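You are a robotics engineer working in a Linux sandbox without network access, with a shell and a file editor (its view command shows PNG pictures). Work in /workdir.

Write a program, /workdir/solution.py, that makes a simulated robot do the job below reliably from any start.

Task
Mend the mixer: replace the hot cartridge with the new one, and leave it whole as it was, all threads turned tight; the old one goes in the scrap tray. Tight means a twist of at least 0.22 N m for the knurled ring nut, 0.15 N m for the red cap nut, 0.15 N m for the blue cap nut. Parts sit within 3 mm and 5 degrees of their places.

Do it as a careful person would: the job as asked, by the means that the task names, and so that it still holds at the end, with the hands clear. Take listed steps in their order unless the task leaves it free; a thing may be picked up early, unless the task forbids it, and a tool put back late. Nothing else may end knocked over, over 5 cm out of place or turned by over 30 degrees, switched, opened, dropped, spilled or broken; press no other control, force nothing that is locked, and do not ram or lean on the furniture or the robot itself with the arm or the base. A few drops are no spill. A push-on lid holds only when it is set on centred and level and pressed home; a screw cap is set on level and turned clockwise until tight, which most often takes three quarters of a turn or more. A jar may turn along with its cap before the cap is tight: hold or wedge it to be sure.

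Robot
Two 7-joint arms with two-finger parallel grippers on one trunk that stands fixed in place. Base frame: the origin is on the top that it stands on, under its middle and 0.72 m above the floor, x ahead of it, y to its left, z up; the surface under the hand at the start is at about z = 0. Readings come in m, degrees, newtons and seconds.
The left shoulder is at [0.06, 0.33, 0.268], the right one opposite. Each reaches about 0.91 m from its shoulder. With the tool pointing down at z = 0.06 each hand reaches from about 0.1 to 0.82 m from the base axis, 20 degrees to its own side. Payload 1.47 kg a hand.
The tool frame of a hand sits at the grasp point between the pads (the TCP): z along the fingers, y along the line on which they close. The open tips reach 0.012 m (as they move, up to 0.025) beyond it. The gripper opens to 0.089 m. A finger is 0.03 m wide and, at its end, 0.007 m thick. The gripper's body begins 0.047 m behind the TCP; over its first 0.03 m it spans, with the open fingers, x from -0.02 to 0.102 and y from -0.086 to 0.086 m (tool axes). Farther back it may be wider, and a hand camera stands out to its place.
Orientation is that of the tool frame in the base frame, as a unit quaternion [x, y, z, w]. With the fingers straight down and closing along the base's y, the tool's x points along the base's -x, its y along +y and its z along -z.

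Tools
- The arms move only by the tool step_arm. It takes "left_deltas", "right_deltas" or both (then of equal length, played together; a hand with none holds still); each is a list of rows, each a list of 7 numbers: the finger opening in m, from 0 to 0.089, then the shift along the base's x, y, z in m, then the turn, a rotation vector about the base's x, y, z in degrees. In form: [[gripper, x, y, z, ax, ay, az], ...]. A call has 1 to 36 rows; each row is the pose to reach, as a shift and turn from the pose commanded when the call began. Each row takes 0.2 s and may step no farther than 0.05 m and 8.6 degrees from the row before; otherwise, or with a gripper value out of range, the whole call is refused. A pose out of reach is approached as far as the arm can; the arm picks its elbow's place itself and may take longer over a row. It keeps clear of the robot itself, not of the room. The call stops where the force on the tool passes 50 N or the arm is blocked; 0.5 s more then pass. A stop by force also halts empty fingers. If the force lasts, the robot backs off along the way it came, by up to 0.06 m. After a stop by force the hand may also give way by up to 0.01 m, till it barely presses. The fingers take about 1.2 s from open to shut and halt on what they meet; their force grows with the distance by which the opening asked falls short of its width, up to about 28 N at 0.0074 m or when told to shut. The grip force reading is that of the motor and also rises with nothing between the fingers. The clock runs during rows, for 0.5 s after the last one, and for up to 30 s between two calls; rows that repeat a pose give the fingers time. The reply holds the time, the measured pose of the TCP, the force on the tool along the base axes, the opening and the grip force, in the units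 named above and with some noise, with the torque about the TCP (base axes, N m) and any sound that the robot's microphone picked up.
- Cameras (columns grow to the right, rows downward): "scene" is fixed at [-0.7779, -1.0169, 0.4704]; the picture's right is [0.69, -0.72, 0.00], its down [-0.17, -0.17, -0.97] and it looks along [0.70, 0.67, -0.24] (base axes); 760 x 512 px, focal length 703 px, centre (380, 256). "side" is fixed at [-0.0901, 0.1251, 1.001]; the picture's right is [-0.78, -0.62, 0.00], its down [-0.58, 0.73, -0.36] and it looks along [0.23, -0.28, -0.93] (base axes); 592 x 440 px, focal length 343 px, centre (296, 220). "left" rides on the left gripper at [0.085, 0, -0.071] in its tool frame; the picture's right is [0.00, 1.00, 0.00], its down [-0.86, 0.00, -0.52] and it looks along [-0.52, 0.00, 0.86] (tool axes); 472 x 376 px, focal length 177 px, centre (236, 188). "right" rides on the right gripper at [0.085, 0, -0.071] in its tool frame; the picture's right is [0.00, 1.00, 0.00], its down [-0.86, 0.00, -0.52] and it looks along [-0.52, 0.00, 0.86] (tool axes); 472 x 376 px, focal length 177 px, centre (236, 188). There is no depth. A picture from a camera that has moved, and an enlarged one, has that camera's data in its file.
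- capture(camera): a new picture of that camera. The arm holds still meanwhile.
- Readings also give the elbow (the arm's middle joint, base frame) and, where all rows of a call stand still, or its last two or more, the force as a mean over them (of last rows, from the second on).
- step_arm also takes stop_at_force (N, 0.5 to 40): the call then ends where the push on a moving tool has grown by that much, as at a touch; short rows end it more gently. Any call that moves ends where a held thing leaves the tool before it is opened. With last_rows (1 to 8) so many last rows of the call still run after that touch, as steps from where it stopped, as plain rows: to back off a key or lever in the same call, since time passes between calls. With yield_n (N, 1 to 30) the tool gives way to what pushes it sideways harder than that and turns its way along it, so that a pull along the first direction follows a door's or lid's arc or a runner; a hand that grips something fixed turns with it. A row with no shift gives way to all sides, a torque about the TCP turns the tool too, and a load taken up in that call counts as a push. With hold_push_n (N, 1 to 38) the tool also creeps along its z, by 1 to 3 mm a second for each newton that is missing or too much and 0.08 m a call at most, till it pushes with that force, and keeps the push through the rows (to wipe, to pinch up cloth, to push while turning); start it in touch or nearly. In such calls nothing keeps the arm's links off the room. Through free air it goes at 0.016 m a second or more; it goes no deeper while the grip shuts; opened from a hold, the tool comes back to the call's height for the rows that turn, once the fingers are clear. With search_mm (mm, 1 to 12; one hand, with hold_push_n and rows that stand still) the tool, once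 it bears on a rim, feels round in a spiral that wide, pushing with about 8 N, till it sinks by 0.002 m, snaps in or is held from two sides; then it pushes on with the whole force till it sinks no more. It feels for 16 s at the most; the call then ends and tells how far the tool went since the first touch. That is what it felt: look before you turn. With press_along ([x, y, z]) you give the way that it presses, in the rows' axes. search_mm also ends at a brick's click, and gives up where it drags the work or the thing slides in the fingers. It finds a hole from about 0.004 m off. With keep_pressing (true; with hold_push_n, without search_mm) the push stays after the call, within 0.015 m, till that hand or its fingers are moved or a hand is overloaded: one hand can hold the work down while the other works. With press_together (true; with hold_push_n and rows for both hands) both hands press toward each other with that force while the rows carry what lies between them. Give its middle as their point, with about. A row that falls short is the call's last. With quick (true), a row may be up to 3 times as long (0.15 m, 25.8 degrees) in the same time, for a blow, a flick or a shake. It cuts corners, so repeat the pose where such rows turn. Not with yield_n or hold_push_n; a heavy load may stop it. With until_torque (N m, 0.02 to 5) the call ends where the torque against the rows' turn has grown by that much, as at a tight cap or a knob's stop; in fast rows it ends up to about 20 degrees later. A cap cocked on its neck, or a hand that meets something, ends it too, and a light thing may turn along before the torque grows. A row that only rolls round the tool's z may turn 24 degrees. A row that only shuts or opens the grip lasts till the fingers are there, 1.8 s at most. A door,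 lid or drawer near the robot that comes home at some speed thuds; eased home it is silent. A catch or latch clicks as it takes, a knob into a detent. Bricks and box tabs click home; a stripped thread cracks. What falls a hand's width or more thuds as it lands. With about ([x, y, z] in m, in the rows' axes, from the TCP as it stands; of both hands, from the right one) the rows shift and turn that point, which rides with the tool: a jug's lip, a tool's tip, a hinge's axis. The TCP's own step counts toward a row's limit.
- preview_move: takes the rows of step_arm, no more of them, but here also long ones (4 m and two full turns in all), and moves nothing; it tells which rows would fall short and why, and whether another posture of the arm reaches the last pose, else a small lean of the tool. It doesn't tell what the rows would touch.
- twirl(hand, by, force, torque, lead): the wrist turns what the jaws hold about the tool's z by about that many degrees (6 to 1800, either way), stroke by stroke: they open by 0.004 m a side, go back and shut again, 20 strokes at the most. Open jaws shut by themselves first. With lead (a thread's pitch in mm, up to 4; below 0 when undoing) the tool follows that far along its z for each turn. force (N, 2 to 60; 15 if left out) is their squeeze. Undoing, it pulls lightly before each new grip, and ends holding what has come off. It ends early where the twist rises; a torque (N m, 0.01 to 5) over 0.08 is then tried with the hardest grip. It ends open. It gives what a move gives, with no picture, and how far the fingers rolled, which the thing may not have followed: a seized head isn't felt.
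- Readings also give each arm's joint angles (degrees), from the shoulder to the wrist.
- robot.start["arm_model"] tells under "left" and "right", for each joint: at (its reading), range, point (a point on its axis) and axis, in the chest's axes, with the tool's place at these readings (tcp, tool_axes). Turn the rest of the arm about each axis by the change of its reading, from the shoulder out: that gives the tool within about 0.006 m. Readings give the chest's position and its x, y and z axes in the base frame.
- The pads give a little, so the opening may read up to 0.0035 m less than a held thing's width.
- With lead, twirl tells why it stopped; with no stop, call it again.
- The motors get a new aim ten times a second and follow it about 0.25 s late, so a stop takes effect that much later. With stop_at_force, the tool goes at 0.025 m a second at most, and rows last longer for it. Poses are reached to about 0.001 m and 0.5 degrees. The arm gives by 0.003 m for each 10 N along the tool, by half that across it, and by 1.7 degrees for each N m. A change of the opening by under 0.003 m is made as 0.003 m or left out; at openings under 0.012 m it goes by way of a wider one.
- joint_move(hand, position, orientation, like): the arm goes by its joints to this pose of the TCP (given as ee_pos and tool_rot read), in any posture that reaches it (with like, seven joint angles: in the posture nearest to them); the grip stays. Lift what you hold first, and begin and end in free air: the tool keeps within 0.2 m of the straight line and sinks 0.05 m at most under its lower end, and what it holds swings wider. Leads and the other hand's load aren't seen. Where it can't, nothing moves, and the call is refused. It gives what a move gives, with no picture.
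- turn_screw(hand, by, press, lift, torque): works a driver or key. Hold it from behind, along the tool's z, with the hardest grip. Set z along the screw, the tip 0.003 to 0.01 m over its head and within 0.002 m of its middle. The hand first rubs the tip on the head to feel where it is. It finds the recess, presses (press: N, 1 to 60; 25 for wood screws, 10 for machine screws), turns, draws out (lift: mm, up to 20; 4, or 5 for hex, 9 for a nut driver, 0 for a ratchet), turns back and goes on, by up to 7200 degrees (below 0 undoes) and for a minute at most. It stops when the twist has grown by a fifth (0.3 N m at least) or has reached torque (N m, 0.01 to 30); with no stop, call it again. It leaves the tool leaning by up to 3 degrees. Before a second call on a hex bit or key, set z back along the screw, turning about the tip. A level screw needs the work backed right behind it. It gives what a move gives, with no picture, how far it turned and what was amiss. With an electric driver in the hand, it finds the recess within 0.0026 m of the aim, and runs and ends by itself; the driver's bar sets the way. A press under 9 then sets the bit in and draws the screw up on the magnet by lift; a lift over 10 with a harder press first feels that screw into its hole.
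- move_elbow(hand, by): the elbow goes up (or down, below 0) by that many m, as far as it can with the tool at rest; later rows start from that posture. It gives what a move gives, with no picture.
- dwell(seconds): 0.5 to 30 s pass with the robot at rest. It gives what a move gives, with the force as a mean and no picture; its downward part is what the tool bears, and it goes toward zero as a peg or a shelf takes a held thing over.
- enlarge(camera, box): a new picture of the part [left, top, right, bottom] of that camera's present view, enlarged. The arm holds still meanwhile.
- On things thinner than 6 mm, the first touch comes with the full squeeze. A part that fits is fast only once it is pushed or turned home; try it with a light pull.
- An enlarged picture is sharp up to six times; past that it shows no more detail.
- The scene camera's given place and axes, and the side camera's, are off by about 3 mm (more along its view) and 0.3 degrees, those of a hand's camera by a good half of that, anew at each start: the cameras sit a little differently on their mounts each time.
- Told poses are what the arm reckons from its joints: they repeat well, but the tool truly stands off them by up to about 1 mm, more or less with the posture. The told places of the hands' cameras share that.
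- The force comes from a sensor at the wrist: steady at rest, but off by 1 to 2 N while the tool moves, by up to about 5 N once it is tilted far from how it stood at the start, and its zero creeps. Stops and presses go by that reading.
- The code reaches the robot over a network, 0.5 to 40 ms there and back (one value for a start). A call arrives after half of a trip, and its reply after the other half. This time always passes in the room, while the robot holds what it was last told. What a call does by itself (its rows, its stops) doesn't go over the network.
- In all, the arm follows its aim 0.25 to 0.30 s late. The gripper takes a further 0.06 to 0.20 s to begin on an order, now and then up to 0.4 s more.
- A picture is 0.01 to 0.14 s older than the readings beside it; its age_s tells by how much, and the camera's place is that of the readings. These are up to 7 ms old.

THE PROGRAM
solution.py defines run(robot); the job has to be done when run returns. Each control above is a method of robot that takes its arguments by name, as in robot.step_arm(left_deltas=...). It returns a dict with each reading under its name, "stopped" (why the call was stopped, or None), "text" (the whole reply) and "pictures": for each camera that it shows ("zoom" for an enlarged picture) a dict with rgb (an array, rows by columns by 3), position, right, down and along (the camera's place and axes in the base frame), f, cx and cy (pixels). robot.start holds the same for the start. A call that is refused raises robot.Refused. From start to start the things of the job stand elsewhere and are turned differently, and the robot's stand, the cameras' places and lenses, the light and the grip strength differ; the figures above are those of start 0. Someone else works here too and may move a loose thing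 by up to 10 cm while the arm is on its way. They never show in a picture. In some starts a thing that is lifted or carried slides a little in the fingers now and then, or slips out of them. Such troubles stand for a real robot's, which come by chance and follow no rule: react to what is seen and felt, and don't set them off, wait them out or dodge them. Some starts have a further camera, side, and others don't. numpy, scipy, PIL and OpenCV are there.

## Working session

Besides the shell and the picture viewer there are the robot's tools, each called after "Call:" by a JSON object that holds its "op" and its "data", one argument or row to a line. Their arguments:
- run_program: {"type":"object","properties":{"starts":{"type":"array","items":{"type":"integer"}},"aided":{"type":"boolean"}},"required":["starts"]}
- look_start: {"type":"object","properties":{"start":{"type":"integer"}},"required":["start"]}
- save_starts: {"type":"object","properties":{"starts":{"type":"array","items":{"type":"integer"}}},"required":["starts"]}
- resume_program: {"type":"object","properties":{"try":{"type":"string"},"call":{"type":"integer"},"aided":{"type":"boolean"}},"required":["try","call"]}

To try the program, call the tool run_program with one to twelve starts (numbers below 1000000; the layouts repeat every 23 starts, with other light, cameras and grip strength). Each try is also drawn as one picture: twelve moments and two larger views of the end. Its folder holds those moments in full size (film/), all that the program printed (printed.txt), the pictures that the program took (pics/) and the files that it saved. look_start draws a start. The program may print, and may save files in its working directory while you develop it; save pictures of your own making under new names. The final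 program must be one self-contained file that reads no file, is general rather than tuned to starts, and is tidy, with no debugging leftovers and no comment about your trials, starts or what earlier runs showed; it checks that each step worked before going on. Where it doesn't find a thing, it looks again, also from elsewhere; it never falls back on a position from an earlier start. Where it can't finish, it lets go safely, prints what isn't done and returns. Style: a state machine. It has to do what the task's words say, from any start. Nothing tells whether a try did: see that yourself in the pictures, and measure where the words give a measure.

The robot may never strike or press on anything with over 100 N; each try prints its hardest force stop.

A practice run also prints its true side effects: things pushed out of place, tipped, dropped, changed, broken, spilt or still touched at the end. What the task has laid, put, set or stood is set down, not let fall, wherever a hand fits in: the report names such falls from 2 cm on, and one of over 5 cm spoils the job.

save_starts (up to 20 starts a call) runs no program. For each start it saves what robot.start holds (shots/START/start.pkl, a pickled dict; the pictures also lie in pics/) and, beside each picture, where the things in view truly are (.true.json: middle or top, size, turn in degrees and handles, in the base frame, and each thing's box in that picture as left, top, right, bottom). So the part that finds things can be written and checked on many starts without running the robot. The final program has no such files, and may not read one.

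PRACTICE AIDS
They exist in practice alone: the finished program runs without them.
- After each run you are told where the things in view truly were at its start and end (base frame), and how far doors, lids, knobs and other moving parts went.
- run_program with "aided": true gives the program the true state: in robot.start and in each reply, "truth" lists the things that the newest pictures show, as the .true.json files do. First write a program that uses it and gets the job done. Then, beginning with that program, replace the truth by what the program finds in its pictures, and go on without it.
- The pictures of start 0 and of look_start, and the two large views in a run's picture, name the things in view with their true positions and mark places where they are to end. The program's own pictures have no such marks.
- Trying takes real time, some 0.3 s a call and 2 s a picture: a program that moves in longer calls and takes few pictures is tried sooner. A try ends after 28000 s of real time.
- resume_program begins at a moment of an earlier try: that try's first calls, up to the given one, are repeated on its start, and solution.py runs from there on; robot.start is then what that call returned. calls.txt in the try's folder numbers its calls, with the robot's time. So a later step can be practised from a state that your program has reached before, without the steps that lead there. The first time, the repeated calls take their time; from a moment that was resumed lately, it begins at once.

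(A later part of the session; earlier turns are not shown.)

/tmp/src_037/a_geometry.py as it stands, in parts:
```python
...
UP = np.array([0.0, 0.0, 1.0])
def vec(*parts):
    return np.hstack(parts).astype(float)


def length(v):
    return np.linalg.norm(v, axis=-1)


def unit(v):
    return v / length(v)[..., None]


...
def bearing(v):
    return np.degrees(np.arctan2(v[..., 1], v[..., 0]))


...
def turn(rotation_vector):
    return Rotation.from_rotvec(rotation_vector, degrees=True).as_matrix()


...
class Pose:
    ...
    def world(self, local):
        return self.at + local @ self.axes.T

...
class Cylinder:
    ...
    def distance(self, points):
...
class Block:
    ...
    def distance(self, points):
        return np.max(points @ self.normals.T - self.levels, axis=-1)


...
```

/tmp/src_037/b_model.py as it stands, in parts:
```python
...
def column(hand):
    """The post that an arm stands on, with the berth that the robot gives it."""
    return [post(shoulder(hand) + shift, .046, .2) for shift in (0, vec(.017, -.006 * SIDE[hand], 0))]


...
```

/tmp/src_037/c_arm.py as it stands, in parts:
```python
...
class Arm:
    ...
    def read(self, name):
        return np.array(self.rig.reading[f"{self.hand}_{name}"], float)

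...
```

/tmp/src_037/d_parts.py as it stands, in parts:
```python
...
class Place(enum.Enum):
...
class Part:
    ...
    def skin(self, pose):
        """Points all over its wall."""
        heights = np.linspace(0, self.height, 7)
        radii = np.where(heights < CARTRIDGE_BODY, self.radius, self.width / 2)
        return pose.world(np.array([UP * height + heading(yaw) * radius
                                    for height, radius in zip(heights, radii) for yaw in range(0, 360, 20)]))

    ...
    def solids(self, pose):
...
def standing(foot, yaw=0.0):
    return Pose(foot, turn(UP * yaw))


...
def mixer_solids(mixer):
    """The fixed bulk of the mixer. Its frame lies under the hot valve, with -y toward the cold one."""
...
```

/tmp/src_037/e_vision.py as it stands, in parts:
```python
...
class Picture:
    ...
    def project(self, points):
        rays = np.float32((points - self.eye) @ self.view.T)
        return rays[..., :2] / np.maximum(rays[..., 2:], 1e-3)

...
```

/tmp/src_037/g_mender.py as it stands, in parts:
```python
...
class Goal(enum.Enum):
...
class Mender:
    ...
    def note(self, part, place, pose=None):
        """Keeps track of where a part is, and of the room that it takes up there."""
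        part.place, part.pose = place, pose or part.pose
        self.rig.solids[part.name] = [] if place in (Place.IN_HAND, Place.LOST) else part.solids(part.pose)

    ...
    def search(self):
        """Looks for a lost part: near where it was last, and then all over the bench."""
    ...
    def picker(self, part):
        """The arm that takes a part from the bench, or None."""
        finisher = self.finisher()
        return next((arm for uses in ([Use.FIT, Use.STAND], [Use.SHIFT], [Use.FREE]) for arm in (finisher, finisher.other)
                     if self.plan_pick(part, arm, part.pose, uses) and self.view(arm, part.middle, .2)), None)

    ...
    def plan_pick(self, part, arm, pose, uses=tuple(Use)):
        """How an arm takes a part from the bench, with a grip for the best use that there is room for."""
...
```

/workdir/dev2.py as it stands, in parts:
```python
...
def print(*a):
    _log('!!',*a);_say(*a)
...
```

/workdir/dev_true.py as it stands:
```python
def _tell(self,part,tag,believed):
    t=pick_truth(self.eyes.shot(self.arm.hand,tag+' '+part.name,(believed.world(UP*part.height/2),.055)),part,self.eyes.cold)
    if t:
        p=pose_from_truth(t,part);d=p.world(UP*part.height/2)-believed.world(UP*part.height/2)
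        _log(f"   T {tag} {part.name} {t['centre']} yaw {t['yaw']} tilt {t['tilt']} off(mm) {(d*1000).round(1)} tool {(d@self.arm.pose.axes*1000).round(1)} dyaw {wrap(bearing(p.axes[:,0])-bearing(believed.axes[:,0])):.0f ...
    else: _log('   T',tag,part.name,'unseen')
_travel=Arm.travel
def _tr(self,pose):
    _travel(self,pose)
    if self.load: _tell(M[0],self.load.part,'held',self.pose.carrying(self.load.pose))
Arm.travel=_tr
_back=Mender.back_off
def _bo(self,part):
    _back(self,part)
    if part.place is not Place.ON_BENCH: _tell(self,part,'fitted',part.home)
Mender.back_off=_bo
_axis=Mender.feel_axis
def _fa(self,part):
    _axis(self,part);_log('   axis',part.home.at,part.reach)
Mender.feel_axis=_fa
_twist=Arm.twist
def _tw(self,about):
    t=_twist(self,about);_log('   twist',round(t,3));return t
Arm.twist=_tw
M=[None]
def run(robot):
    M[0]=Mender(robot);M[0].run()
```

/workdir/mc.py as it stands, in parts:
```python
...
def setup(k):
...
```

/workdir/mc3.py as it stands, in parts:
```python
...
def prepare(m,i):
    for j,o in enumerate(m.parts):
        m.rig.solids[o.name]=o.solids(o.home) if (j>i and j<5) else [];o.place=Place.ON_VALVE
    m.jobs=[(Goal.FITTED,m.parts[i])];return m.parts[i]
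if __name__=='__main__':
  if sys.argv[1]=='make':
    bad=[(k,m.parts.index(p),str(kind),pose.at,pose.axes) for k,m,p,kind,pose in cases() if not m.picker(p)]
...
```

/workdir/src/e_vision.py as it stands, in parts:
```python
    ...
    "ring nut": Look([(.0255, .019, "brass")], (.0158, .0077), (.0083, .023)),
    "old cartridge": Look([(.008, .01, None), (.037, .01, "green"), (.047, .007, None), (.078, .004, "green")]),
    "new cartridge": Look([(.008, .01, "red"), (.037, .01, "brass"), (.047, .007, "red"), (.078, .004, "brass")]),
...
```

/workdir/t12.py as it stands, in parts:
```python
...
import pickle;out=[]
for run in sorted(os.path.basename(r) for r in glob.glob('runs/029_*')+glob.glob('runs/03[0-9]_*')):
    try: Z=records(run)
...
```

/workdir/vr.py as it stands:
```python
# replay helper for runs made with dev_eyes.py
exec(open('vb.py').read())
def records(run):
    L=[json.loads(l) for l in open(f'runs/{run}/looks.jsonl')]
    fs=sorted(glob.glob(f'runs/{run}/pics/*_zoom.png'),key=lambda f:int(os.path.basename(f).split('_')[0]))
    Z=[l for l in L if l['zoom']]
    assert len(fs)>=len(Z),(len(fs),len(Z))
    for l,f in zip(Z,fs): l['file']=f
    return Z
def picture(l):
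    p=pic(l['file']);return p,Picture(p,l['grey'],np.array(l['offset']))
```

```bash
cd /workdir; for s in 165 159; do grep -n -B4 -A3 -E 'passed|50 N|exceed' runs/037_start$s/log.txt | head -12 | cut -c1-420; grep -n -E '^@' runs/037_start$s/log.txt | awk -F: -v n=$(grep -n -E 'passed|50 N|exceed' runs/037_start$s/log.txt | head -1 | cut -d: -f1) '$1<n' | tail -1; done; grep -n -B12 -A10 'slipped' runs/037_start167/log.txt | cut -c1-220 | head -30
```

```text
272-  #258 step_3 r t=562.4 p=[0.0701, 0.2193, 0.1318] F=[0.4, -3.4, 6.7] Mz=-0.02 o=0.0 g=22.1 q=[87, 14, -1, 122, 22, 32, 125]   
273-  #259 step_3 r t=563.6 p=[0.0701, 0.2194, 0.1317] F=[0.0, -5.2, 12.8] Mz=-0.01 o=0.0 g=22.0 q=[87, 14, -1, 122, 22, 32, 124]   
274-  #260 step_3 r t=564.7 p=[0.0701, 0.2194, 0.1316] F=[-0.5, -5.8, 16.4] Mz=-0.02 o=0.0 g=22.3 q=[87, 14, 0, 122, 22, 31, 124]   
275-  #261 step_3 r t=565.9 p=[0.0701, 0.2201, 0.1314] F=[-0.2, -5.4, 22.0] Mz=-0.01 o=0.0 g=22.0 q=[87, 13, 0, 122, 23, 31, 124]   
276:  #262 step_3 r t=567.2 p=[0.0699, 0.2201, 0.1324] F=[-0.1, -1.8, 1.5] Mz=-0.03 o=0.0 g=22.4 q=[87, 13, 0, 122, 23, 30, 123]  stopped in row 3 (right hand): the force on the tool passed its limit at 50 N (the readings are from after the stop); the commanded pose is now the measured one ['stops so far: 1, the hardest at 50 N']
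277:  #263 step_3 r t=568.4 p=[0.0699, 0.2204, 0.1322] F=[-1.0, -1.6, 6.0] Mz=-0.03 o=0.0 g=21.4 q=[86, 13, 0, 123, 23, 30, 123]   ['stops so far: 1, the hardest at 50 N']
278:  #264 step_3 r t=569.5 p=[0.0699, 0.2205, 0.132] F=[-1.9, -3.2, 12.0] Mz=-0.02 o=0.0 g=22.2 q=[86, 13, 0, 123, 24, 29, 122]   ['stops so far: 1, the hardest at 50 N']
279:  #265 step_3 r t=570.7 p=[0.07, 0.2203, 0.1319] F=[-2.1, -2.2, 16.7] Mz=-0.04 o=0.0 g=21.7 q=[86, 13, 0, 123, 24, 29, 122]   ['stops so far: 1, the hardest at 50 N']
280:  #266 step_3 r t=571.9 p=[0.0702, 0.2202, 0.1317] F=[-1.9, -3.2, 22.5] Mz=-0.03 o=0.0 g=21.6 q=[86, 13, 1, 124, 24, 28, 122]   ['stops so far: 1, the hardest at 50 N']
281:  #267 step_3 r t=573.0 p=[0.0702, 0.2201, 0.1317] F=[-1.5, -4.1, 28.0] Mz=-0.02 o=0.0 g=21.8 q=[86, 13, 1, 124, 25, 28, 121]   ['stops so far: 1, the hardest at 50 N']
282:  #268 step_2 r t=574.0 p=[0.0703, 0.2198, 0.132] F=[-0.7, -2.0, 3.8] Mz=-0.03 o=0.0 g=21.8 q=[86, 13, 1, 124, 25, 28, 121]   ['stops so far: 1, the hardest at 50 N']
283:  #269 step_2 r t=574.9 p=[0.0698, 0.2192, 0.1708] F=[0.1, -0.2, 0.1] Mz=-0.01 o=0.0 g=23.0 q=[86, 10, 0, 120, 19, 38, 128]   ['stops so far: 1, the hardest at 50 N']
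267:@ seat new cartridge call 253 t=555.3 cpu=30
264-  #250 step_3 r t=551.5 p=[0.0692, 0.22, 0.1321] F=[-0.7, -5.5, 12.7] Mz=0.02 o=0.0 g=22.3 q=[87, 14, 0, 121, 21, 32, 125]   
265-  #251 step_3 r t=552.7 p=[0.0693, 0.22, 0.132] F=[-0.2, -5.5, 16.6] Mz=0.02 o=0.0 g=22.1 q=[87, 14, 0, 122, 21, 32, 125]   
266-  #252 step_3 r t=553.9 p=[0.0693, 0.2199, 0.1319] F=[0.0, -4.4, 21.0] Mz=0.02 o=0.0 g=21.8 q=[87, 13, 0, 122, 22, 31, 124]   
267-  #253 step_3 r t=555.0 p=[0.0697, 0.2201, 0.1318] F=[-0.4, -5.5, 26.0] Mz=0.02 o=0.0 g=22.6 q=[87, 13, 0, 122, 22, 30, 124]   
268:  #254 step_2 r t=555.9 p=[0.0696, 0.2193, 0.1321] F=[0.3, -1.3, 1.6] Mz=0.01 o=0.0 g=21.6 q=[87, 13, 0, 122, 22, 30, 124]  stopped in row 2 (right hand): the force on the tool passed its limit at 50 N (the readings are from after the stop); the commanded pose is now the measured one ['stops so far: 1, the hardest at 50 N']
269:  #255 step_2 r t=556.9 p=[0.0697, 0.22, 0.1709] F=[0.0, 0.1, -0.3] Mz=0.01 o=0.0 g=22.7 q=[87, 10, -1, 119, 19, 38, 128]   ['stops so far: 1, the hardest at 50 N']
270:  #256 step_1 r t=558.0 p=[0.0692, 0.2199, 0.1707] F=[-0.1, -0.1, 0.0] Mz=0.0 o=0.0167 g=0.1 q=[87, 10, -1, 119, 19, 38, 128]   ['stops so far: 1, the hardest at 50 N']
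271-@ pick_up ring nut call 256 t=558.0 cpu=34
272:  #257 joint r t=560.7 p=[0.3637, -0.0167, 0.1421] F=[-0.1, -0.1, 0.2] Mz=0.0 o=0.0167 g=0.1 q=[51, 0, -5, 132, 0, 48, 126]   ['stops so far: 1, the hardest at 50 N']
273-   mouth 0.01
274-   E locate ring nut [ 0.378 -0.102  0.   ] x0.0 z[0. 0. 1.] score 0.65 
275:  #259 step_1 r t=563.3 p=[0.3638, -0.017, 0.142] F=[0.0, 0.1, -0.1] Mz=0.01 o=0.0521 g=0.1 q=[51, 0, -5, 132, 0, 48, 126]   ['stops so far: 1, the hardest at 50 N']
258:@ seat new cartridge call 244 t=543.1 cpu=34
15-  #23 joint l t=28.7 p=[-0.4989, 0.5343, 0.3118] F=[0.1, 0.0, -0.1] Mz=0.0 o=0.0889 g=0.0 q=[-157, 25, -4, 70, 2, 85, 21]   
16-  #24 joint r t=31.6 p=[0.0476, 0.1416, 0.2428] F=[0.3, 0.2, -0.4] Mz=0.01 o=0.0889 g=0.1 q=[84, 0, 7, 114, 0, 66, 12]   
17-   E mixer red cap nut [0.0669 0.2244 0.    ] x-0.2 z[0. 0. 1.] score 0.85 
18-@ pick_up new cartridge call 26 t=31.6 cpu=14
19-  #27 joint r t=36.1 p=[0.1015, 0.0283, 0.1759] F=[0.2, 0.3, -0.3] Mz=0.0 o=0.0889 g=0.0 q=[82, -17, 1, 144, 0, 54, 3]   
20-   E locate new cartridge [0.121  0.1103 0.008 ] x0.0 z[0. 0. 1.] score 0.74 
21-  #29 step_1 r t=38.3 p=[0.1017, 0.0283, 0.1759] F=[0.3, 0.1, 0.0] Mz=0.01 o=0.0339 g=0.0 q=[82, -17, 1, 144, 0, 54, 3]   
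22-  #30 joint r t=39.8 p=[0.1236, 0.1176, 0.1359] F=[0.4, -0.4, -0.2] Mz=-0.02 o=0.0339 g=0.1 q=[80, 16, 1, 110, 3, 71, 9]   
23-   E still_there new cartridge True score 0.74 
24-  #32 step_13 r t=43.0 p=[0.123, 0.1179, 0.0862] F=[0.2, -0.5, 0.1] Mz=-0.03 o=0.0339 g=0.0 q=[79, 21, 1, 113, 3, 64, 9] {'stop_a': 5}  
25-  #33 step_1 r t=44.6 p=[0.123, 0.1178, 0.0861] F=[0.2, -0.2, 0.2] Mz=-0.02 o=0.0077 g=27.4 q=[79, 21, 1, 113, 3, 64, 9]   
26-  #34 step_6 r t=46.2 p=[0.1237, 0.1181, 0.1362] F=[0.2, -0.5, -0.3] Mz=-0.01 o=0.0 g=22.6 q=[79, 16, 2, 110, 3, 71, 9]  stopped in row 6 (right hand): the held thing left the tool; the commanded pose is now the measu
27:!! PICK_UP: the new cartridge slipped from the fingers
28-@ recover new cartridge call 34 t=46.2 cpu=15
29-  #35 step_1 r t=47.8 p=[0.1235, 0.118, 0.1358] F=[0.0, -0.6, -0.1] Mz=-0.01 o=0.0339 g=0.0 q=[79, 16, 2, 110, 3, 71, 9]   
30-@ search new cartridge call 35 t=47.8 cpu=15
31-  #36 joint r t=49.3 p=[0.1057, 0.0275, 0.2286] F=[0.1, 0.0, -0.4] Mz=-0.01 o=0.0339 g=0.1 q=[79, -21, 4, 138, 2, 63, 1]   
32-   E locate new cartridge [0.2049 0.1271 0.01  ] x84.9 z[ 0.4  -0.92  0.  ] score 0.50 
33-   E locate new cartridge [0.2262 0.0725 0.0054] x-51.5 z[-0.33  0.42  0.84] score 0.32 
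34-   E locate new cartridge [0.2039 0.1278 0.0141] x-65.1 z[ 0.42 -0.9  -0.11] score 0.41 
35-   E spot new cartridge [0.2049 0.1271 0.01  ] x84.9 z[ 0.4  -0.92  0.  ] score 0.50 
36-  #41 joint r t=65.0 p=[0.2279, 0.0373, 0.229] F=[-0.4, 0.4, 0.4] Mz=0.0 o=0.0339 g=0.1 q=[64, -12, 2, 130, 0, 62, 5]   
37-   E locate new cartridge [0.2005 0.1256 0.01  ] x81.6 z[ 0.35 -0.94  0.  ] score 0.30 
```

```bash
cd /workdir && cat > t15.py <<'E'
import glob,re,sys
for r in sorted(glob.glob('runs/03[57]_*')):
    L=open(r+'/log.txt').read().split('\n');out=[]
    for i,l in enumerate(L):
        if l.startswith(('@ seat new','@ fit new')):
            S=[]
            for m in L[i+1:]:
                if m.startswith('@'): break
                g=re.search(r'step_3 .*p=\[.*?, .*?, (.*?)\] F=\[.*?, .*?, (.*?)\]',m)
                if g and 'stop_a' not in m: S.append(f'{float(g[1])*1000:.1f}:{float(g[2]):.0f}')
            if S: out.append(l[2:6]+' '+' '.join(S))
    print(r[-3:],' | '.join(out))
E
python t15.py | cut -c1-250
```

```text
117 fit  130.5:7 130.1:12 127.9:13 125.0:14 124.6:19 120.7:18 116.2:18 113.3:18 108.7:18 108.0:25 | seat 131.0:7 130.8:13 130.8:17 130.6:21 130.5:26
120 fit  126.8:7 126.3:12 122.3:12 120.9:16 117.7:17 116.0:20 | seat 144.1:7 143.8:13 143.7:16 143.5:24 143.4:31 143.3:37 | fit  126.0:8 125.1:11 121.2:12 120.7:17 117.2:18 113.8:18 | seat 142.1:7 142.1:13 141.9:18 141.6:24 141.2:30 132.0:21 132.1:32
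125 fit  130.9:5 130.5:11 128.4:13 125.2:13 124.6:19 121.3:18 116.6:18 | seat 140.2:6 140.2:10 140.0:13 139.7:18 134.7:17 131.6:18 131.5:25 131.5:30
130 fit  126.9:8 126.3:12 122.1:10 121.1:17 117.2:16 113.8:16 109.1:16 105.3:17 102.5:18 101.7:24 152.3:0 | seat 133.0:8 132.9:15 132.8:22 132.8:28
138 fit  127.2:8 127.2:12 123.3:13 121.9:17 118.4:18 116.1:19 | seat 146.8:6 146.6:13 146.3:16 146.2:23 143.2:25 142.9:32 142.5:38 | fit  127.4:7 126.7:14 123.5:13 121.1:14 119.0:20 115.6:20 | seat 143.5:7 143.4:13 143.0:19 142.9:24 142.8:29 142.4:36
139 fit  127.3:7 125.7:12 122.9:13 121.7:17 118.6:19 115.2:19 111.0:19 107.3:18 103.8:21 101.2:24 101.2:33 152.1:1 | seat 132.7:8 132.6:16 132.5:23 132.5:29
157 fit  130.5:6 129.5:11 126.9:11 124.9:14 122.2:14 118.8:15 114.4:15 110.3:15 107.9:17 107.7:23 | seat 131.6:7 131.5:10 131.4:17 131.4:21 131.4:26 131.4:31
159 fit  130.8:7 130.2:12 128.8:14 124.7:14 124.6:19 121.1:20 118.0:19 114.0:20 109.7:20 107.3:22 105.2:24 100.8:24 100.8:31 154.5:0 | seat 132.3:6 132.1:13 132.0:17 131.9:21 131.8:26
161 fit  126.2:7 123.4:9 121.8:12 117.8:12 114.6:12 110.4:12 106.6:13 105.0:17 101.6:18 101.3:26 152.0:-1 | seat 132.6:7 132.6:16 132.6:21 132.6:28
162 fit  127.4:7 125.2:12 121.7:11 121.3:17 117.3:16 113.4:16 110.1:16 105.4:16 103.0:19 100.8:22 100.8:31 151.4:-0 | seat 132.2:8 132.1:14 132.0:22 132.0:28
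165 fit  130.7:7 129.8:11 125.8:11 124.9:14 121.9:16 118.1:16 114.2:15 110.3:15 107.7:18 107.7:26 | seat 131.8:7 131.7:13 131.6:16 131.4:22 132.4:2 132.2:6 132.0:12 131.9:17 131.7:22 131.7:28
167 
168 fit  130.6:6 128.1:6 125.2:8 122.3:11 119.1:10 115.2:10 111.4:10 108.1:12 108.1:19 | seat 131.0:7 130.9:11 131.0:16 130.9:20 130.9:24 130.8:31
170 fit  130.0:4 128.2:7 124.8:8 123.1:11 119.2:10 115.2:10 111.8:10 107.8:12 107.8:18 | seat 131.7:6 131.6:11 131.5:16 131.5:21 131.4:26
175 fit  130.2:5 129.4:9 125.7:9 124.5:14 120.7:13 117.2:14 113.6:14 109.1:13 107.7:18 107.7:25 | seat 131.4:6 131.3:12 131.2:16 131.2:20 131.3:27
177 fit  130.3:5 128.4:7 125.1:8 122.8:10 119.3:10 115.1:10 111.0:10 108.0:12 107.9:18 | seat 131.7:6 131.6:12 131.5:16 131.5:19 131.3:26 131.2:31
179 fit  130.6:7 130.4:12 128.9:14 125.0:14 124.8:19 122.0:20 118.2:20 114.9:21 111.2:20 107.2:23 107.2:28 | seat 131.7:6 131.5:12 131.5:16 131.4:21 131.4:25 131.3:30
180 fit  130.2:6 129.4:11 126.9:12 124.8:14 123.5:18 119.1:17 116.0:17 111.9:16 107.9:18 107.5:23 | seat 131.9:6 131.7:12 131.7:16 131.7:21 131.7:26
```

```bash
cd /workdir && f=$(ls runs/037_start167/pics/*_zoom.png | tail -3 | head -1); python - <<E
import cv2,glob,numpy as np
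fs=sorted(glob.glob('runs/037_start167/pics/*_zoom.png'),key=lambda f:int(f.split('/')[-1].split('_')[0]))
ims=[cv2.resize(cv2.imread(f),(400,319)) for f in fs[-6:-3]]
cv2.imwrite('/tmp/m.png',np.hstack(ims))
E
grep 'E spot' runs/037_start167/log.txt | cut -c1-120 | sort | uniq -c | sort -rn | head -5
```

```text
      2    E spot new cartridge None score 0.00 
      1    E spot new cartridge [0.2211 0.1255 0.0736] x-134.7 z[-0.27 -0.27 -0.92] score 0.21 
      1    E spot new cartridge [0.221  0.1257 0.0735] x-136.2 z[-0.28 -0.27 -0.92] score 0.21 
      1    E spot new cartridge [0.2209 0.1255 0.074 ] x-129.0 z[-0.23 -0.29 -0.93] score 0.21 
      1    E spot new cartridge [0.2209 0.1255 0.0737] x-135.1 z[-0.27 -0.27 -0.92] score 0.22 
```

View /tmp/m.png

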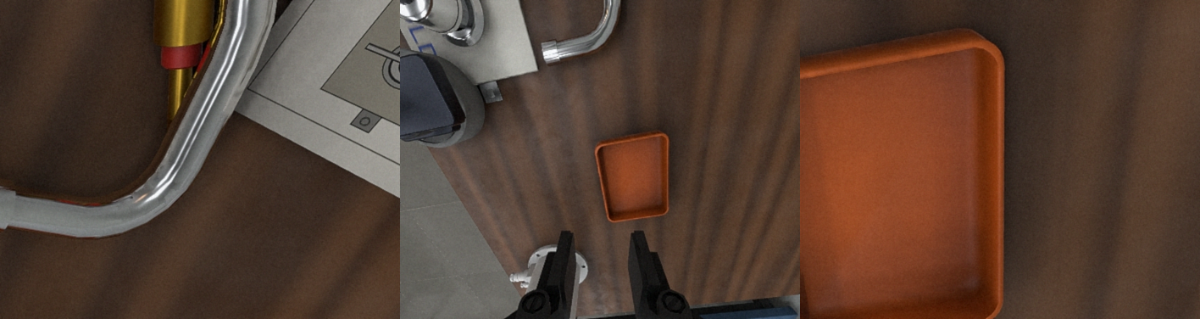

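```bash
cd /workdir && cat > t16.py <<'E'
exec(open('mc3.py').read().split("if __name__=='__main__':\n  if sys")[0])
import re;out=[]
for r in sorted(glob.glob('runs/029_*')+glob.glob('runs/03*')):
    log=open(r+'/log.txt').read();g=re.search(r'neither hand gets at the (.*)',log)
    if not g: continue
    name=g[1];k=int(r.split('start')[1])%23
    S=[x for x in re.findall(rf"E (?:spot|locate) {name} \[(.*?)\] x(\S+) z\[(.*?)\] score (\S+)",log[:g.start()]) if float(x[3])>.42][-1]
    at=vec([float(x) for x in S[0].split()]);z=unit(vec([float(x) for x in S[2].split()]))
    m=setup(k);i=[p.name for p in m.parts].index(name);p=prepare(m,i)
    if i==4: m.jobs=[(Goal.SCRAPPED,p)];m.rig.solids['old cartridge']=[]
    pose=standing(at,float(S[1])) if z[2]>.9 else Pose(at,turn(UP*bearing(z))@turn(vec(0,np.degrees(np.arccos(z[2])),0)))
    m.note(p,Place.ON_BENCH,pose);a=m.picker(p)
    X=pose.world(skin(p));near=sorted((round(min(s.distance(X).min() for s in ss)*1000),nm) for nm,ss in {**m.rig.solids,'column':column('left')+column('right')}.items() if ss and nm not in(p.name,'table'))[:2]
    print(r[5:],k,name,p.middle-m.mid,z,near,a and (a.hand,m.plan_pick(p,a,pose).use.name),flush=True)
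    if not a: out.append((k,i,'real',at,pose.axes))
pickle.dump(out,open('/tmp/bad_real.pkl','wb'))
E
python t16.py
```

```text
029_start50 4 ring nut [ 0.291 -0.389  0.019] [0.986 0.169 0.   ] [(51, 'tray'), (108, 'leaflet')] ('right', 'STAND')
030_start52 6 lever [ 0.176 -0.075  0.009] [0. 0. 1.] [(-5, 'leaflet'), (-1, 'mixer')] None
030_start53 7 new cartridge [0.289 0.275 0.01 ] [ 0.968 -0.25   0.   ] [(9, 'leaflet'), (56, 'rack')] ('left', 'FREE')
030_start54 8 new cartridge [ 0.169 -0.008  0.01 ] [-0.259  0.966  0.   ] [(0, 'mixer'), (40, 'leaflet')] None
030_start56 10 lever [ 0.237 -0.243  0.009] [0. 0. 1.] [(-1, 'tray'), (17, 'leaflet')] ('right', 'FREE')
030_start61 15 ring nut [-0.002  0.069  0.027] [ 0.382 -0.924  0.   ] [(-20, 'mixer'), (-11, 'neck')] None
030_start63 17 ring nut [-0.006  0.082  0.027] [0.707 0.707 0.   ] [(-23, 'mixer'), (-14, 'neck')] None
030_start69 0 old cartridge [ 0.171 -0.123  0.01 ] [0.08  0.997 0.   ] [(4, 'mixer'), (20, 'leaflet')] ('left', 'FREE')
031_start84 15 lever [ 0.164 -0.021  0.009] [0. 0. 1.] [(-1, 'mixer'), (92, 'leaflet')] None
032_start107 15 red cap nut [-0.048  0.085  0.02 ] [-0.04   0.999  0.   ] [(0, 'mixer'), (6, "robot's feet")] None
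032_start115 0 new cartridge [0.21  0.069 0.01 ] [-0.259 -0.966  0.   ] [(-2, 'leaflet'), (61, 'mixer')] ('left', 'FREE')
032_start97 5 new cartridge [-0.012  0.108  0.018] [-0.921 -0.39   0.   ] [(0, 'mixer'), (4, "robot's feet")] None
036_start142 4 shroud [-0.049 -0.065  0.031] [1. 0. 0.] [(0, 'mixer'), (10, "robot's feet")] ('left', 'FREE')
036_start143 5 shroud [ 0.024 -0.236  0.023] [-1.    0.02  0.  ] [(-19, 'column'), (-9, "robot's feet")] None
036_start156 18 new cartridge [0.11  0.228 0.01 ] [-1.   -0.03  0.  ] [(-1, 'rack'), (23, 'column')] ('left', 'SHIFT')
037_start167 6 new cartridge [ 0.156 -0.054  0.01 ] [ 0.39  -0.921  0.   ] [(-2, 'mixer'), (8, 'leaflet')] None
```

```bash
cd /workdir && cat > t17.py <<'E'
exec(open('vr.py').read())
run='037_start167';Z=[l for l in records(run) if l['tag'].startswith('spot') and l['n']>35];mid=vec(.065,.15,0);ims=[];seen=[]
for l in Z:
    p,P=picture(l);c=P.project(mid+vec(.13,-.064,.028))
    if not(150<c[0]<320 and 110<c[1]<270) or any(length(P.eye-s)<.05 for s in seen): continue
    seen.append(P.eye);res=.0004
    X,Y=np.meshgrid(np.arange(.04,.21,res),np.arange(.03,-.16,-res));pts=np.dstack([X,Y,X*0+.028])+mid
    im=cv2.remap(np.clip(p['rgb']*1.5,0,255).astype(np.uint8),P.project(pts),None,cv2.INTER_CUBIC)[...,::-1].copy()
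    S=[s for s in mixer_solids(standing(vec(.065,.225,0)))[1:]];d=np.min([s.distance(pts) for s in S],0);im[np.abs(d)<.0002]=(0,255,0);ims.append(im);print(P.eye-mid)
cv2.imwrite('/tmp/m.png',np.hstack(ims[:3]))
E
python t17.py
```

```text
[ 0.056 -0.038  0.3  ]
[ 0.207 -0.039  0.3  ]
[ 0.141 -0.018  0.299]
[ 0.291 -0.018  0.299]
[0.141 0.131 0.3  ]
```

View /tmp/m.png

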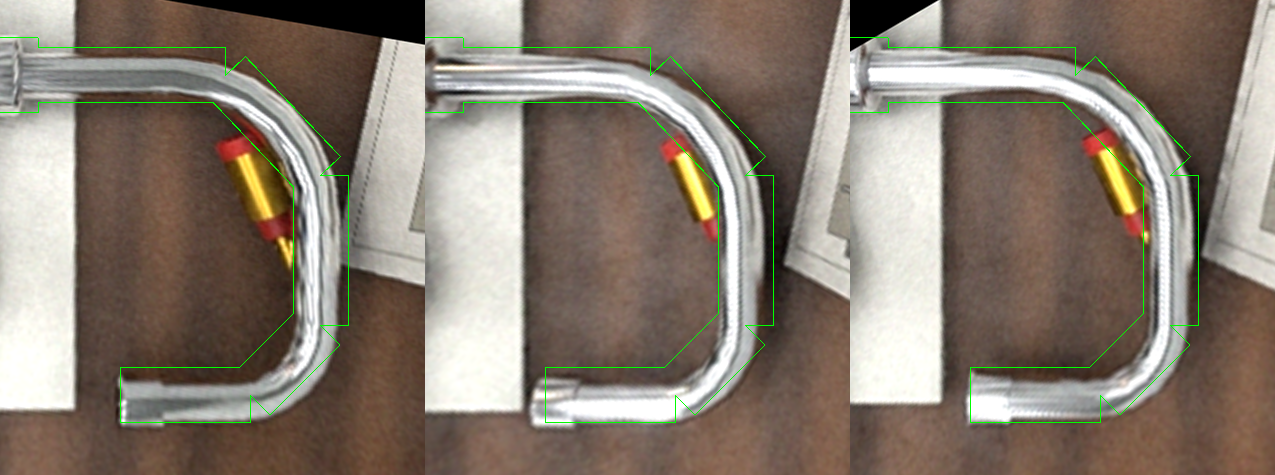

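```bash
cd /workdir && ls && wc -l src/*.py && cat mk.sh && grep -n "press_down" src/*.py
```

```text
a.log
b.log
ck.py
ck2.py
ck3.py
data.py
dev.py
dev2.py
dev_drop.py
dev_eyes.py
dev_flip.py
dev_true.py
dev_weak.py
ds.py
e1.py
e2.py
e3.py
ed.py
exp_base.py
eyes_true.py
geo.py
kin.py
last.sh
lib.py
mc.py
mc2.py
mc3.py
mk.sh
mont.py
off.py
ov.py
pics
pr.sh
runs
sh1.py
sh2.py
sh3.py
sh4.py
shots
sim.log
sim.py
simall.sh
sm.sh
solution.py
src
start0
summ.py
t1.py
t10.py
t11.py
t12.py
t13.py
t14.py
t15.py
t16.py
t17.py
t2.py
t3.py
t4.py
t5.py
t6.py
t7.py
t8.py
t9.py
top.log
topview.py
tv1.py
tv2.py
tv3.py
tv4.py
tv5.py
tv6.py
tv7.py
tv8.py
v
vb.py
vr.py
   135 src/a_geometry.py
   156 src/b_model.py
   347 src/c_arm.py
   273 src/d_parts.py
   291 src/e_vision.py
   204 src/f_eyes.py
   760 src/g_mender.py
  2166 total
#!/bin/bash
# mk.sh true|eyes|final [extra files]
cd /workdir; m=$1; shift
case $m in
 true) cat src/[a-d]_*.py eyes_true.py src/g_mender.py dev2.py dev_true.py "$@";;
 eyes) cat src/[a-g]_*.py dev2.py dev_eyes.py "$@";;
 final) cat src/[a-g]_*.py;;
esac > solution.py
src/g_mender.py:301:            self.press_down(seated, 6)
src/g_mender.py:318:        seated = there and self.press_down(home, 25)
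src/g_mender.py:727:    def press_down(self, pose, force):
```

```bash
cd /workdir && cat src/a_geometry.py src/b_model.py
```

```text
"""Mend the mixer: swap the hot cartridge and put every part back as it was.

The program is a state machine (class Mender, at the end). Under it lie, in this order: geometry,
a model of the arms and of the bench to plan clear moves with, the arm's moves, and vision.
Lengths are in m, angles in degrees, forces in N; places are in the robot's base frame.
"""
import enum
from contextlib import contextmanager
from dataclasses import dataclass, replace
from functools import partial
from itertools import compress, product

import cv2
import numpy as np
from scipy.spatial.transform import Rotation

# ---------------------------------------------------------------------------------- geometry

UP = np.array([0.0, 0.0, 1.0])


def vec(*parts):
    return np.hstack(parts).astype(float)


def length(v):
    return np.linalg.norm(v, axis=-1)


def unit(v):
    return v / length(v)[..., None]


def heading(yaw):
    """The level unit vector at this angle from the base's x."""
    return vec(np.cos(np.radians(yaw)), np.sin(np.radians(yaw)), 0)


def bearing(v):
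    return np.degrees(np.arctan2(v[..., 1], v[..., 0]))


def wrap(angle):
    return (angle + 180.0) % 360.0 - 180.0


def turn(rotation_vector):
    return Rotation.from_rotvec(rotation_vector, degrees=True).as_matrix()


def turn_between(start, end):
    """The rotation vector that takes one orientation to another."""
    return Rotation.from_matrix(end @ np.swapaxes(start, -1, -2)).as_rotvec(degrees=True)


def attitude(yaw, tilt=0.0):
    """Fingers down, the camera's side toward yaw, and the hand leaning to that side by tilt."""
    return turn(UP * yaw) @ np.diag([1.0, -1.0, -1.0]) @ turn(vec(0, -tilt, 0))


@dataclass(frozen=True)
class Pose:
    at: np.ndarray
    axes: np.ndarray

    def moved(self, shift):
        return Pose(self.at + shift, self.axes)

    def raised(self, height):
        return self.moved(UP * height)

    def turned(self, rotation_vector, about):
        rotation = turn(rotation_vector)
        return Pose(about + rotation @ (self.at - about), rotation @ self.axes)

    def toward(self, other, share):
        rotation = turn(turn_between(self.axes, other.axes) * share)
        return Pose(self.at + (other.at - self.at) * share, rotation @ self.axes)

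    def apart(self, other):
        """How far off another pose is, with a degree counted as a millimetre."""
        return np.hypot(length(other.at - self.at), length(turn_between(self.axes, other.axes)) / 1000)

    def world(self, local):
        return self.at + local @ self.axes.T

    def local(self, world):
        return (world - self.at) @ self.axes

    def carrying(self, other):
        """The pose of something that has the other pose in this frame."""
        return Pose(self.world(other.at), self.axes @ other.axes)

    def inverse(self):
        return Pose(-self.at @ self.axes, self.axes.T)


def stacked(poses):
    return np.array([pose.at for pose in poses]), np.array([pose.axes for pose in poses])


class Cylinder:
    def __init__(self, start, end, radius):
        self.middle, self.axis = (start + end) / 2, unit(end - start)
        self.half, self.radius = length(end - start) / 2, radius

    def distance(self, points):
        offset = points - self.middle
        along = offset @ self.axis
        side = length(offset - along[..., None] * self.axis) - self.radius
        end = np.abs(along) - self.half
        outside = np.hypot(np.maximum(side, 0), np.maximum(end, 0))
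        return outside + np.minimum(np.maximum(side, end), 0)


class Block:
    """A convex solid, given by a point on each face and that face's outward direction."""

    def __init__(self, faces):
        self.normals = unit(np.array([normal for _, normal in faces], float))
        self.levels = np.sum(self.normals * np.array([point for point, _ in faces]), axis=1)

    def distance(self, points):
        return np.max(points @ self.normals.T - self.levels, axis=-1)


def box(middle, size, yaw=0.0):
    return Block([(middle + sign * axis * extent / 2, sign * axis)
                  for axis, extent in zip(turn(UP * yaw).T, size) for sign in (-1, 1)])


def post(place, radius, top):
    return Cylinder(vec(place[:2], -0.05), vec(place[:2], top), radius)


# ---------------------------------------------------------------------------- the robot's body

SIDE = {"left": -1, "right": 1}
LINK_OFFSETS = np.array([[0, 0, 0], [0, 0, 0], [0, 0, .293], [.0525, 0, 0], [-.0775, 0, .3425],
                         [0, 0, 0], [-.076, 0, .097]])
FLANGE_TO_TCP, FINGER_WIDTH = 0.15, 0.03
CAMERA_MOUNT = vec(.085, 0, -.071)
JOINT_LOW = np.array([-167, -108, -167, 8, -167, -87, -167.0])
JOINT_HIGH = np.array([167, 110, 167, 173, 167, 170, 167.0])
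LINK_BALLS = {  # joint: balls (x, y, z, radius) that cover the link which it turns, on the right arm
    0: [(0, 0, -.06, .05), (0, 0, 0, .054)],
    1: [(0, .07, 0, .05), (0, .07, .07, .05), (0, .03, .13, .05), (0, 0, .18, .048)],
    2: [(0, -.015, -.06, .048), (0, -.05, -.02, .048), (.0525, -.065, 0, .048)],
    3: [(0, 0, 0, .048), (-.06, 0, .015, .048), (-.0775, 0, .07, .046), (-.0775, 0, .13, .044),
        (-.0775, 0, .19, .042)],
    4: [(0, -.025, -.11, .042), (0, -.065, -.06, .038), (0, -.065, 0, .04), (0, 0, 0, .042)],
    5: [(-.038, 0, 0, .042), (-.076, 0, -.02, .042), (-.076, 0, .03, .042), (-.076, 0, .075, .04)],
}
POLE = [Cylinder(vec(0, 0, .05), vec(-.2, 0, .77), .027), box(vec(-.17, 0, .82), (.2, .16, .2))]
FEET = [post(vec(0, 0), .052, .06), box(vec(-.018, 0, .098), (.186, .052, .022)),
        post(vec(.06, .33), .064, .012), post(vec(.06, -.33), .064, .012)]


def shoulder(hand):
    return vec(.06, -.33 * SIDE[hand], .268)


def column(hand):
    """The post that an arm stands on, with the berth that the robot gives it."""
    return [post(shoulder(hand) + shift, .046, .2) for shift in (0, vec(.017, -.006 * SIDE[hand], 0))]


TRUNK = POLE + column("left") + column("right")


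def link_frames(hand, postures):
    """For each joint and then the tool: its places and axes in these postures."""
    angles = np.radians(np.atleast_2d(postures))
    at = np.tile(shoulder(hand), (len(angles), 1))
    axes = np.tile(np.eye(3), (len(angles), 1, 1))
    frames = []
    for joint, offset in enumerate(LINK_OFFSETS):
        at = at + axes @ offset
        axes = axes @ Rotation.from_rotvec(angles[:, [joint]] * joint_axis(hand, joint)).as_matrix()
        frames.append((at, axes))
    return frames + [(at + axes @ (UP * FLANGE_TO_TCP), axes @ np.diag([-1.0, -1.0, 1.0]))]


def joint_axis(hand, joint):
    return vec(0, 1, 0) if joint % 2 else UP * SIDE[hand]


def tool_pose(hand, posture):
    at, axes = link_frames(hand, posture)[-1]
    return Pose(at[0], axes[0])


def solve_postures(hand, poses, seeds=None):
    """Elbow-up joint angles for each of the poses, and which of the poses they do reach."""
    goal_at, goal_axes = stacked(poses)
    if seeds is None:
        way = bearing(goal_at - goal_axes[:, :, 2] * .25 - shoulder(hand))
        seeds = np.tile([0, 5, 0, 110, 0, 65, 0.0], (len(poses), 1))
        seeds[:, 0] = SIDE[hand] * way
        seeds[:, 6] = SIDE[hand] * wrap(way - bearing(goal_axes[:, :, 1]) - 90)
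    postures = np.clip(seeds * np.ones((len(poses), 1)), JOINT_LOW, JOINT_HIGH)
    ease = np.tile([1, 1, .15, 1, 1, 1, 1], (len(poses), 1))
    for _ in range(40):
        frames = link_frames(hand, postures)
        at, axes = frames[-1]
        miss = np.hstack([goal_at - at, .3 * np.radians(turn_between(axes, goal_axes))])
        if length(miss).max() < 2e-5:
            break
        jacobian = np.empty((len(poses), 6, 7))
        for joint, (origin, frame) in enumerate(frames[:7]):
            axis = frame @ joint_axis(hand, joint)
            jacobian[:, :, joint] = np.hstack([np.cross(axis, at - origin), .3 * axis])
        jacobian *= ease[:, None, :]
        normal = jacobian @ jacobian.transpose(0, 2, 1) + 2e-5 * np.eye(6)
        step = (jacobian.transpose(0, 2, 1) @ np.linalg.solve(normal, miss[..., None]))[..., 0]
        step = np.degrees(step * ease)
        wanted = postures + step / np.maximum(1, np.abs(step).max(axis=1, keepdims=True) / 15)
        postures = np.clip(wanted, JOINT_LOW, JOINT_HIGH)
        ease[wanted != postures] *= .5
    return postures, length(miss) < 2e-4


def tip_reach(opening):
    """How far the finger tips stand out beyond the TCP."""
    return np.sqrt(.055 ** 2 - (opening / 2 - .009) ** 2) - .030


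def grip_pose(point, yaw, tilt, width, shift=0.0):
    """The pose in which the edge of the finger tips, shift from its middle, lies at the point."""
    axes = attitude(yaw, tilt)
    return Pose(point - axes @ vec(shift, 0, tip_reach(width)), axes)


def view_pose(point, yaw, slant, distance):
    """A pose from which the hand's camera sees a point from the side of yaw, slant off the upright."""
    axes = attitude(yaw, max(0, slant - 30))
    camera = point + distance * (heading(yaw) * np.sin(np.radians(slant)) + UP * np.cos(np.radians(slant)))
    return Pose(camera - axes @ CAMERA_MOUNT, axes)


def finger_balls(opening):
    tip, half = tip_reach(opening), opening / 2
    balls = []
    for side in (-1, 1):
        for x in np.linspace(-.0125, .0125, 5):
            balls += [(x, side * (half + .0035), tip - back, .0035) for back in (.0035, .009)]
        for x in (-.01, 0, .01):
            balls += [(x, side * (half + .007), tip - back, .007) for back in (.017, .028, .04)]
    return np.array(balls)


def palm_balls(opening):
    tip, half = tip_reach(opening), opening / 2
    knuckle = vec(0, half + .036, tip - .075)
    balls = [(.091, 0, -.085, .019), (.072, 0, -.1, .013), (.05, 0, -.118, .013)]
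    balls += [(-.045, y, z, .014) for y in (-.012, .012) for z in (-.09, -.11)]
    for side in (-1, 1):
        for start in (vec(0, half + .016, tip - .045), vec(0, .035, -.09)):
            balls += [vec(point * (1, side, 1), .011) for point in np.linspace(start, knuckle, 4)]
        for z, thick, wide in ((-.06, .016, .038), (-.085, .018, .037), (-.11, .021, .034), (-.137, .023, .03)):
            balls += [(x * thick, side * y * wide, z, .014) for x, y in ((1, .3), (.6, 1), (-.6, 1), (-1, .3))]
    return np.array(balls)


def placed(balls, at, axes):
    """Balls that ride on a frame, for each of that frame's places."""
    centres = at[:, None, :] + balls[:, :3] @ axes.transpose(0, 2, 1)
    return np.concatenate([centres, np.broadcast_to(balls[:, 3:], centres.shape[:2] + (1,))], axis=2)


def arm_balls(hand, frames, joints):
    mirror = vec(1, SIDE[hand], 1, 1)
    return np.concatenate([placed(np.array(LINK_BALLS[j]) * mirror, *frames[j]) for j in joints], axis=1)


class Balls:
    def __init__(self, balls):
        self.balls = balls

    def distance(self, points):
        centres = self.balls[:, :3]
        square = np.sum(points ** 2, -1)[..., None] - 2 * points @ centres.T + np.sum(centres ** 2, -1)
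        return np.min(np.sqrt(np.maximum(square, 0)) - self.balls[:, 3], axis=-1)


def gap(balls, solids):
    """The least distance between any of the balls and any of the solids, for each set of balls."""
    gaps = [np.min(solid.distance(balls[..., :3]) - balls[..., 3], axis=-1) for solid in solids]
    return np.min(gaps + [np.ones(balls.shape[:-2])], axis=0)
```

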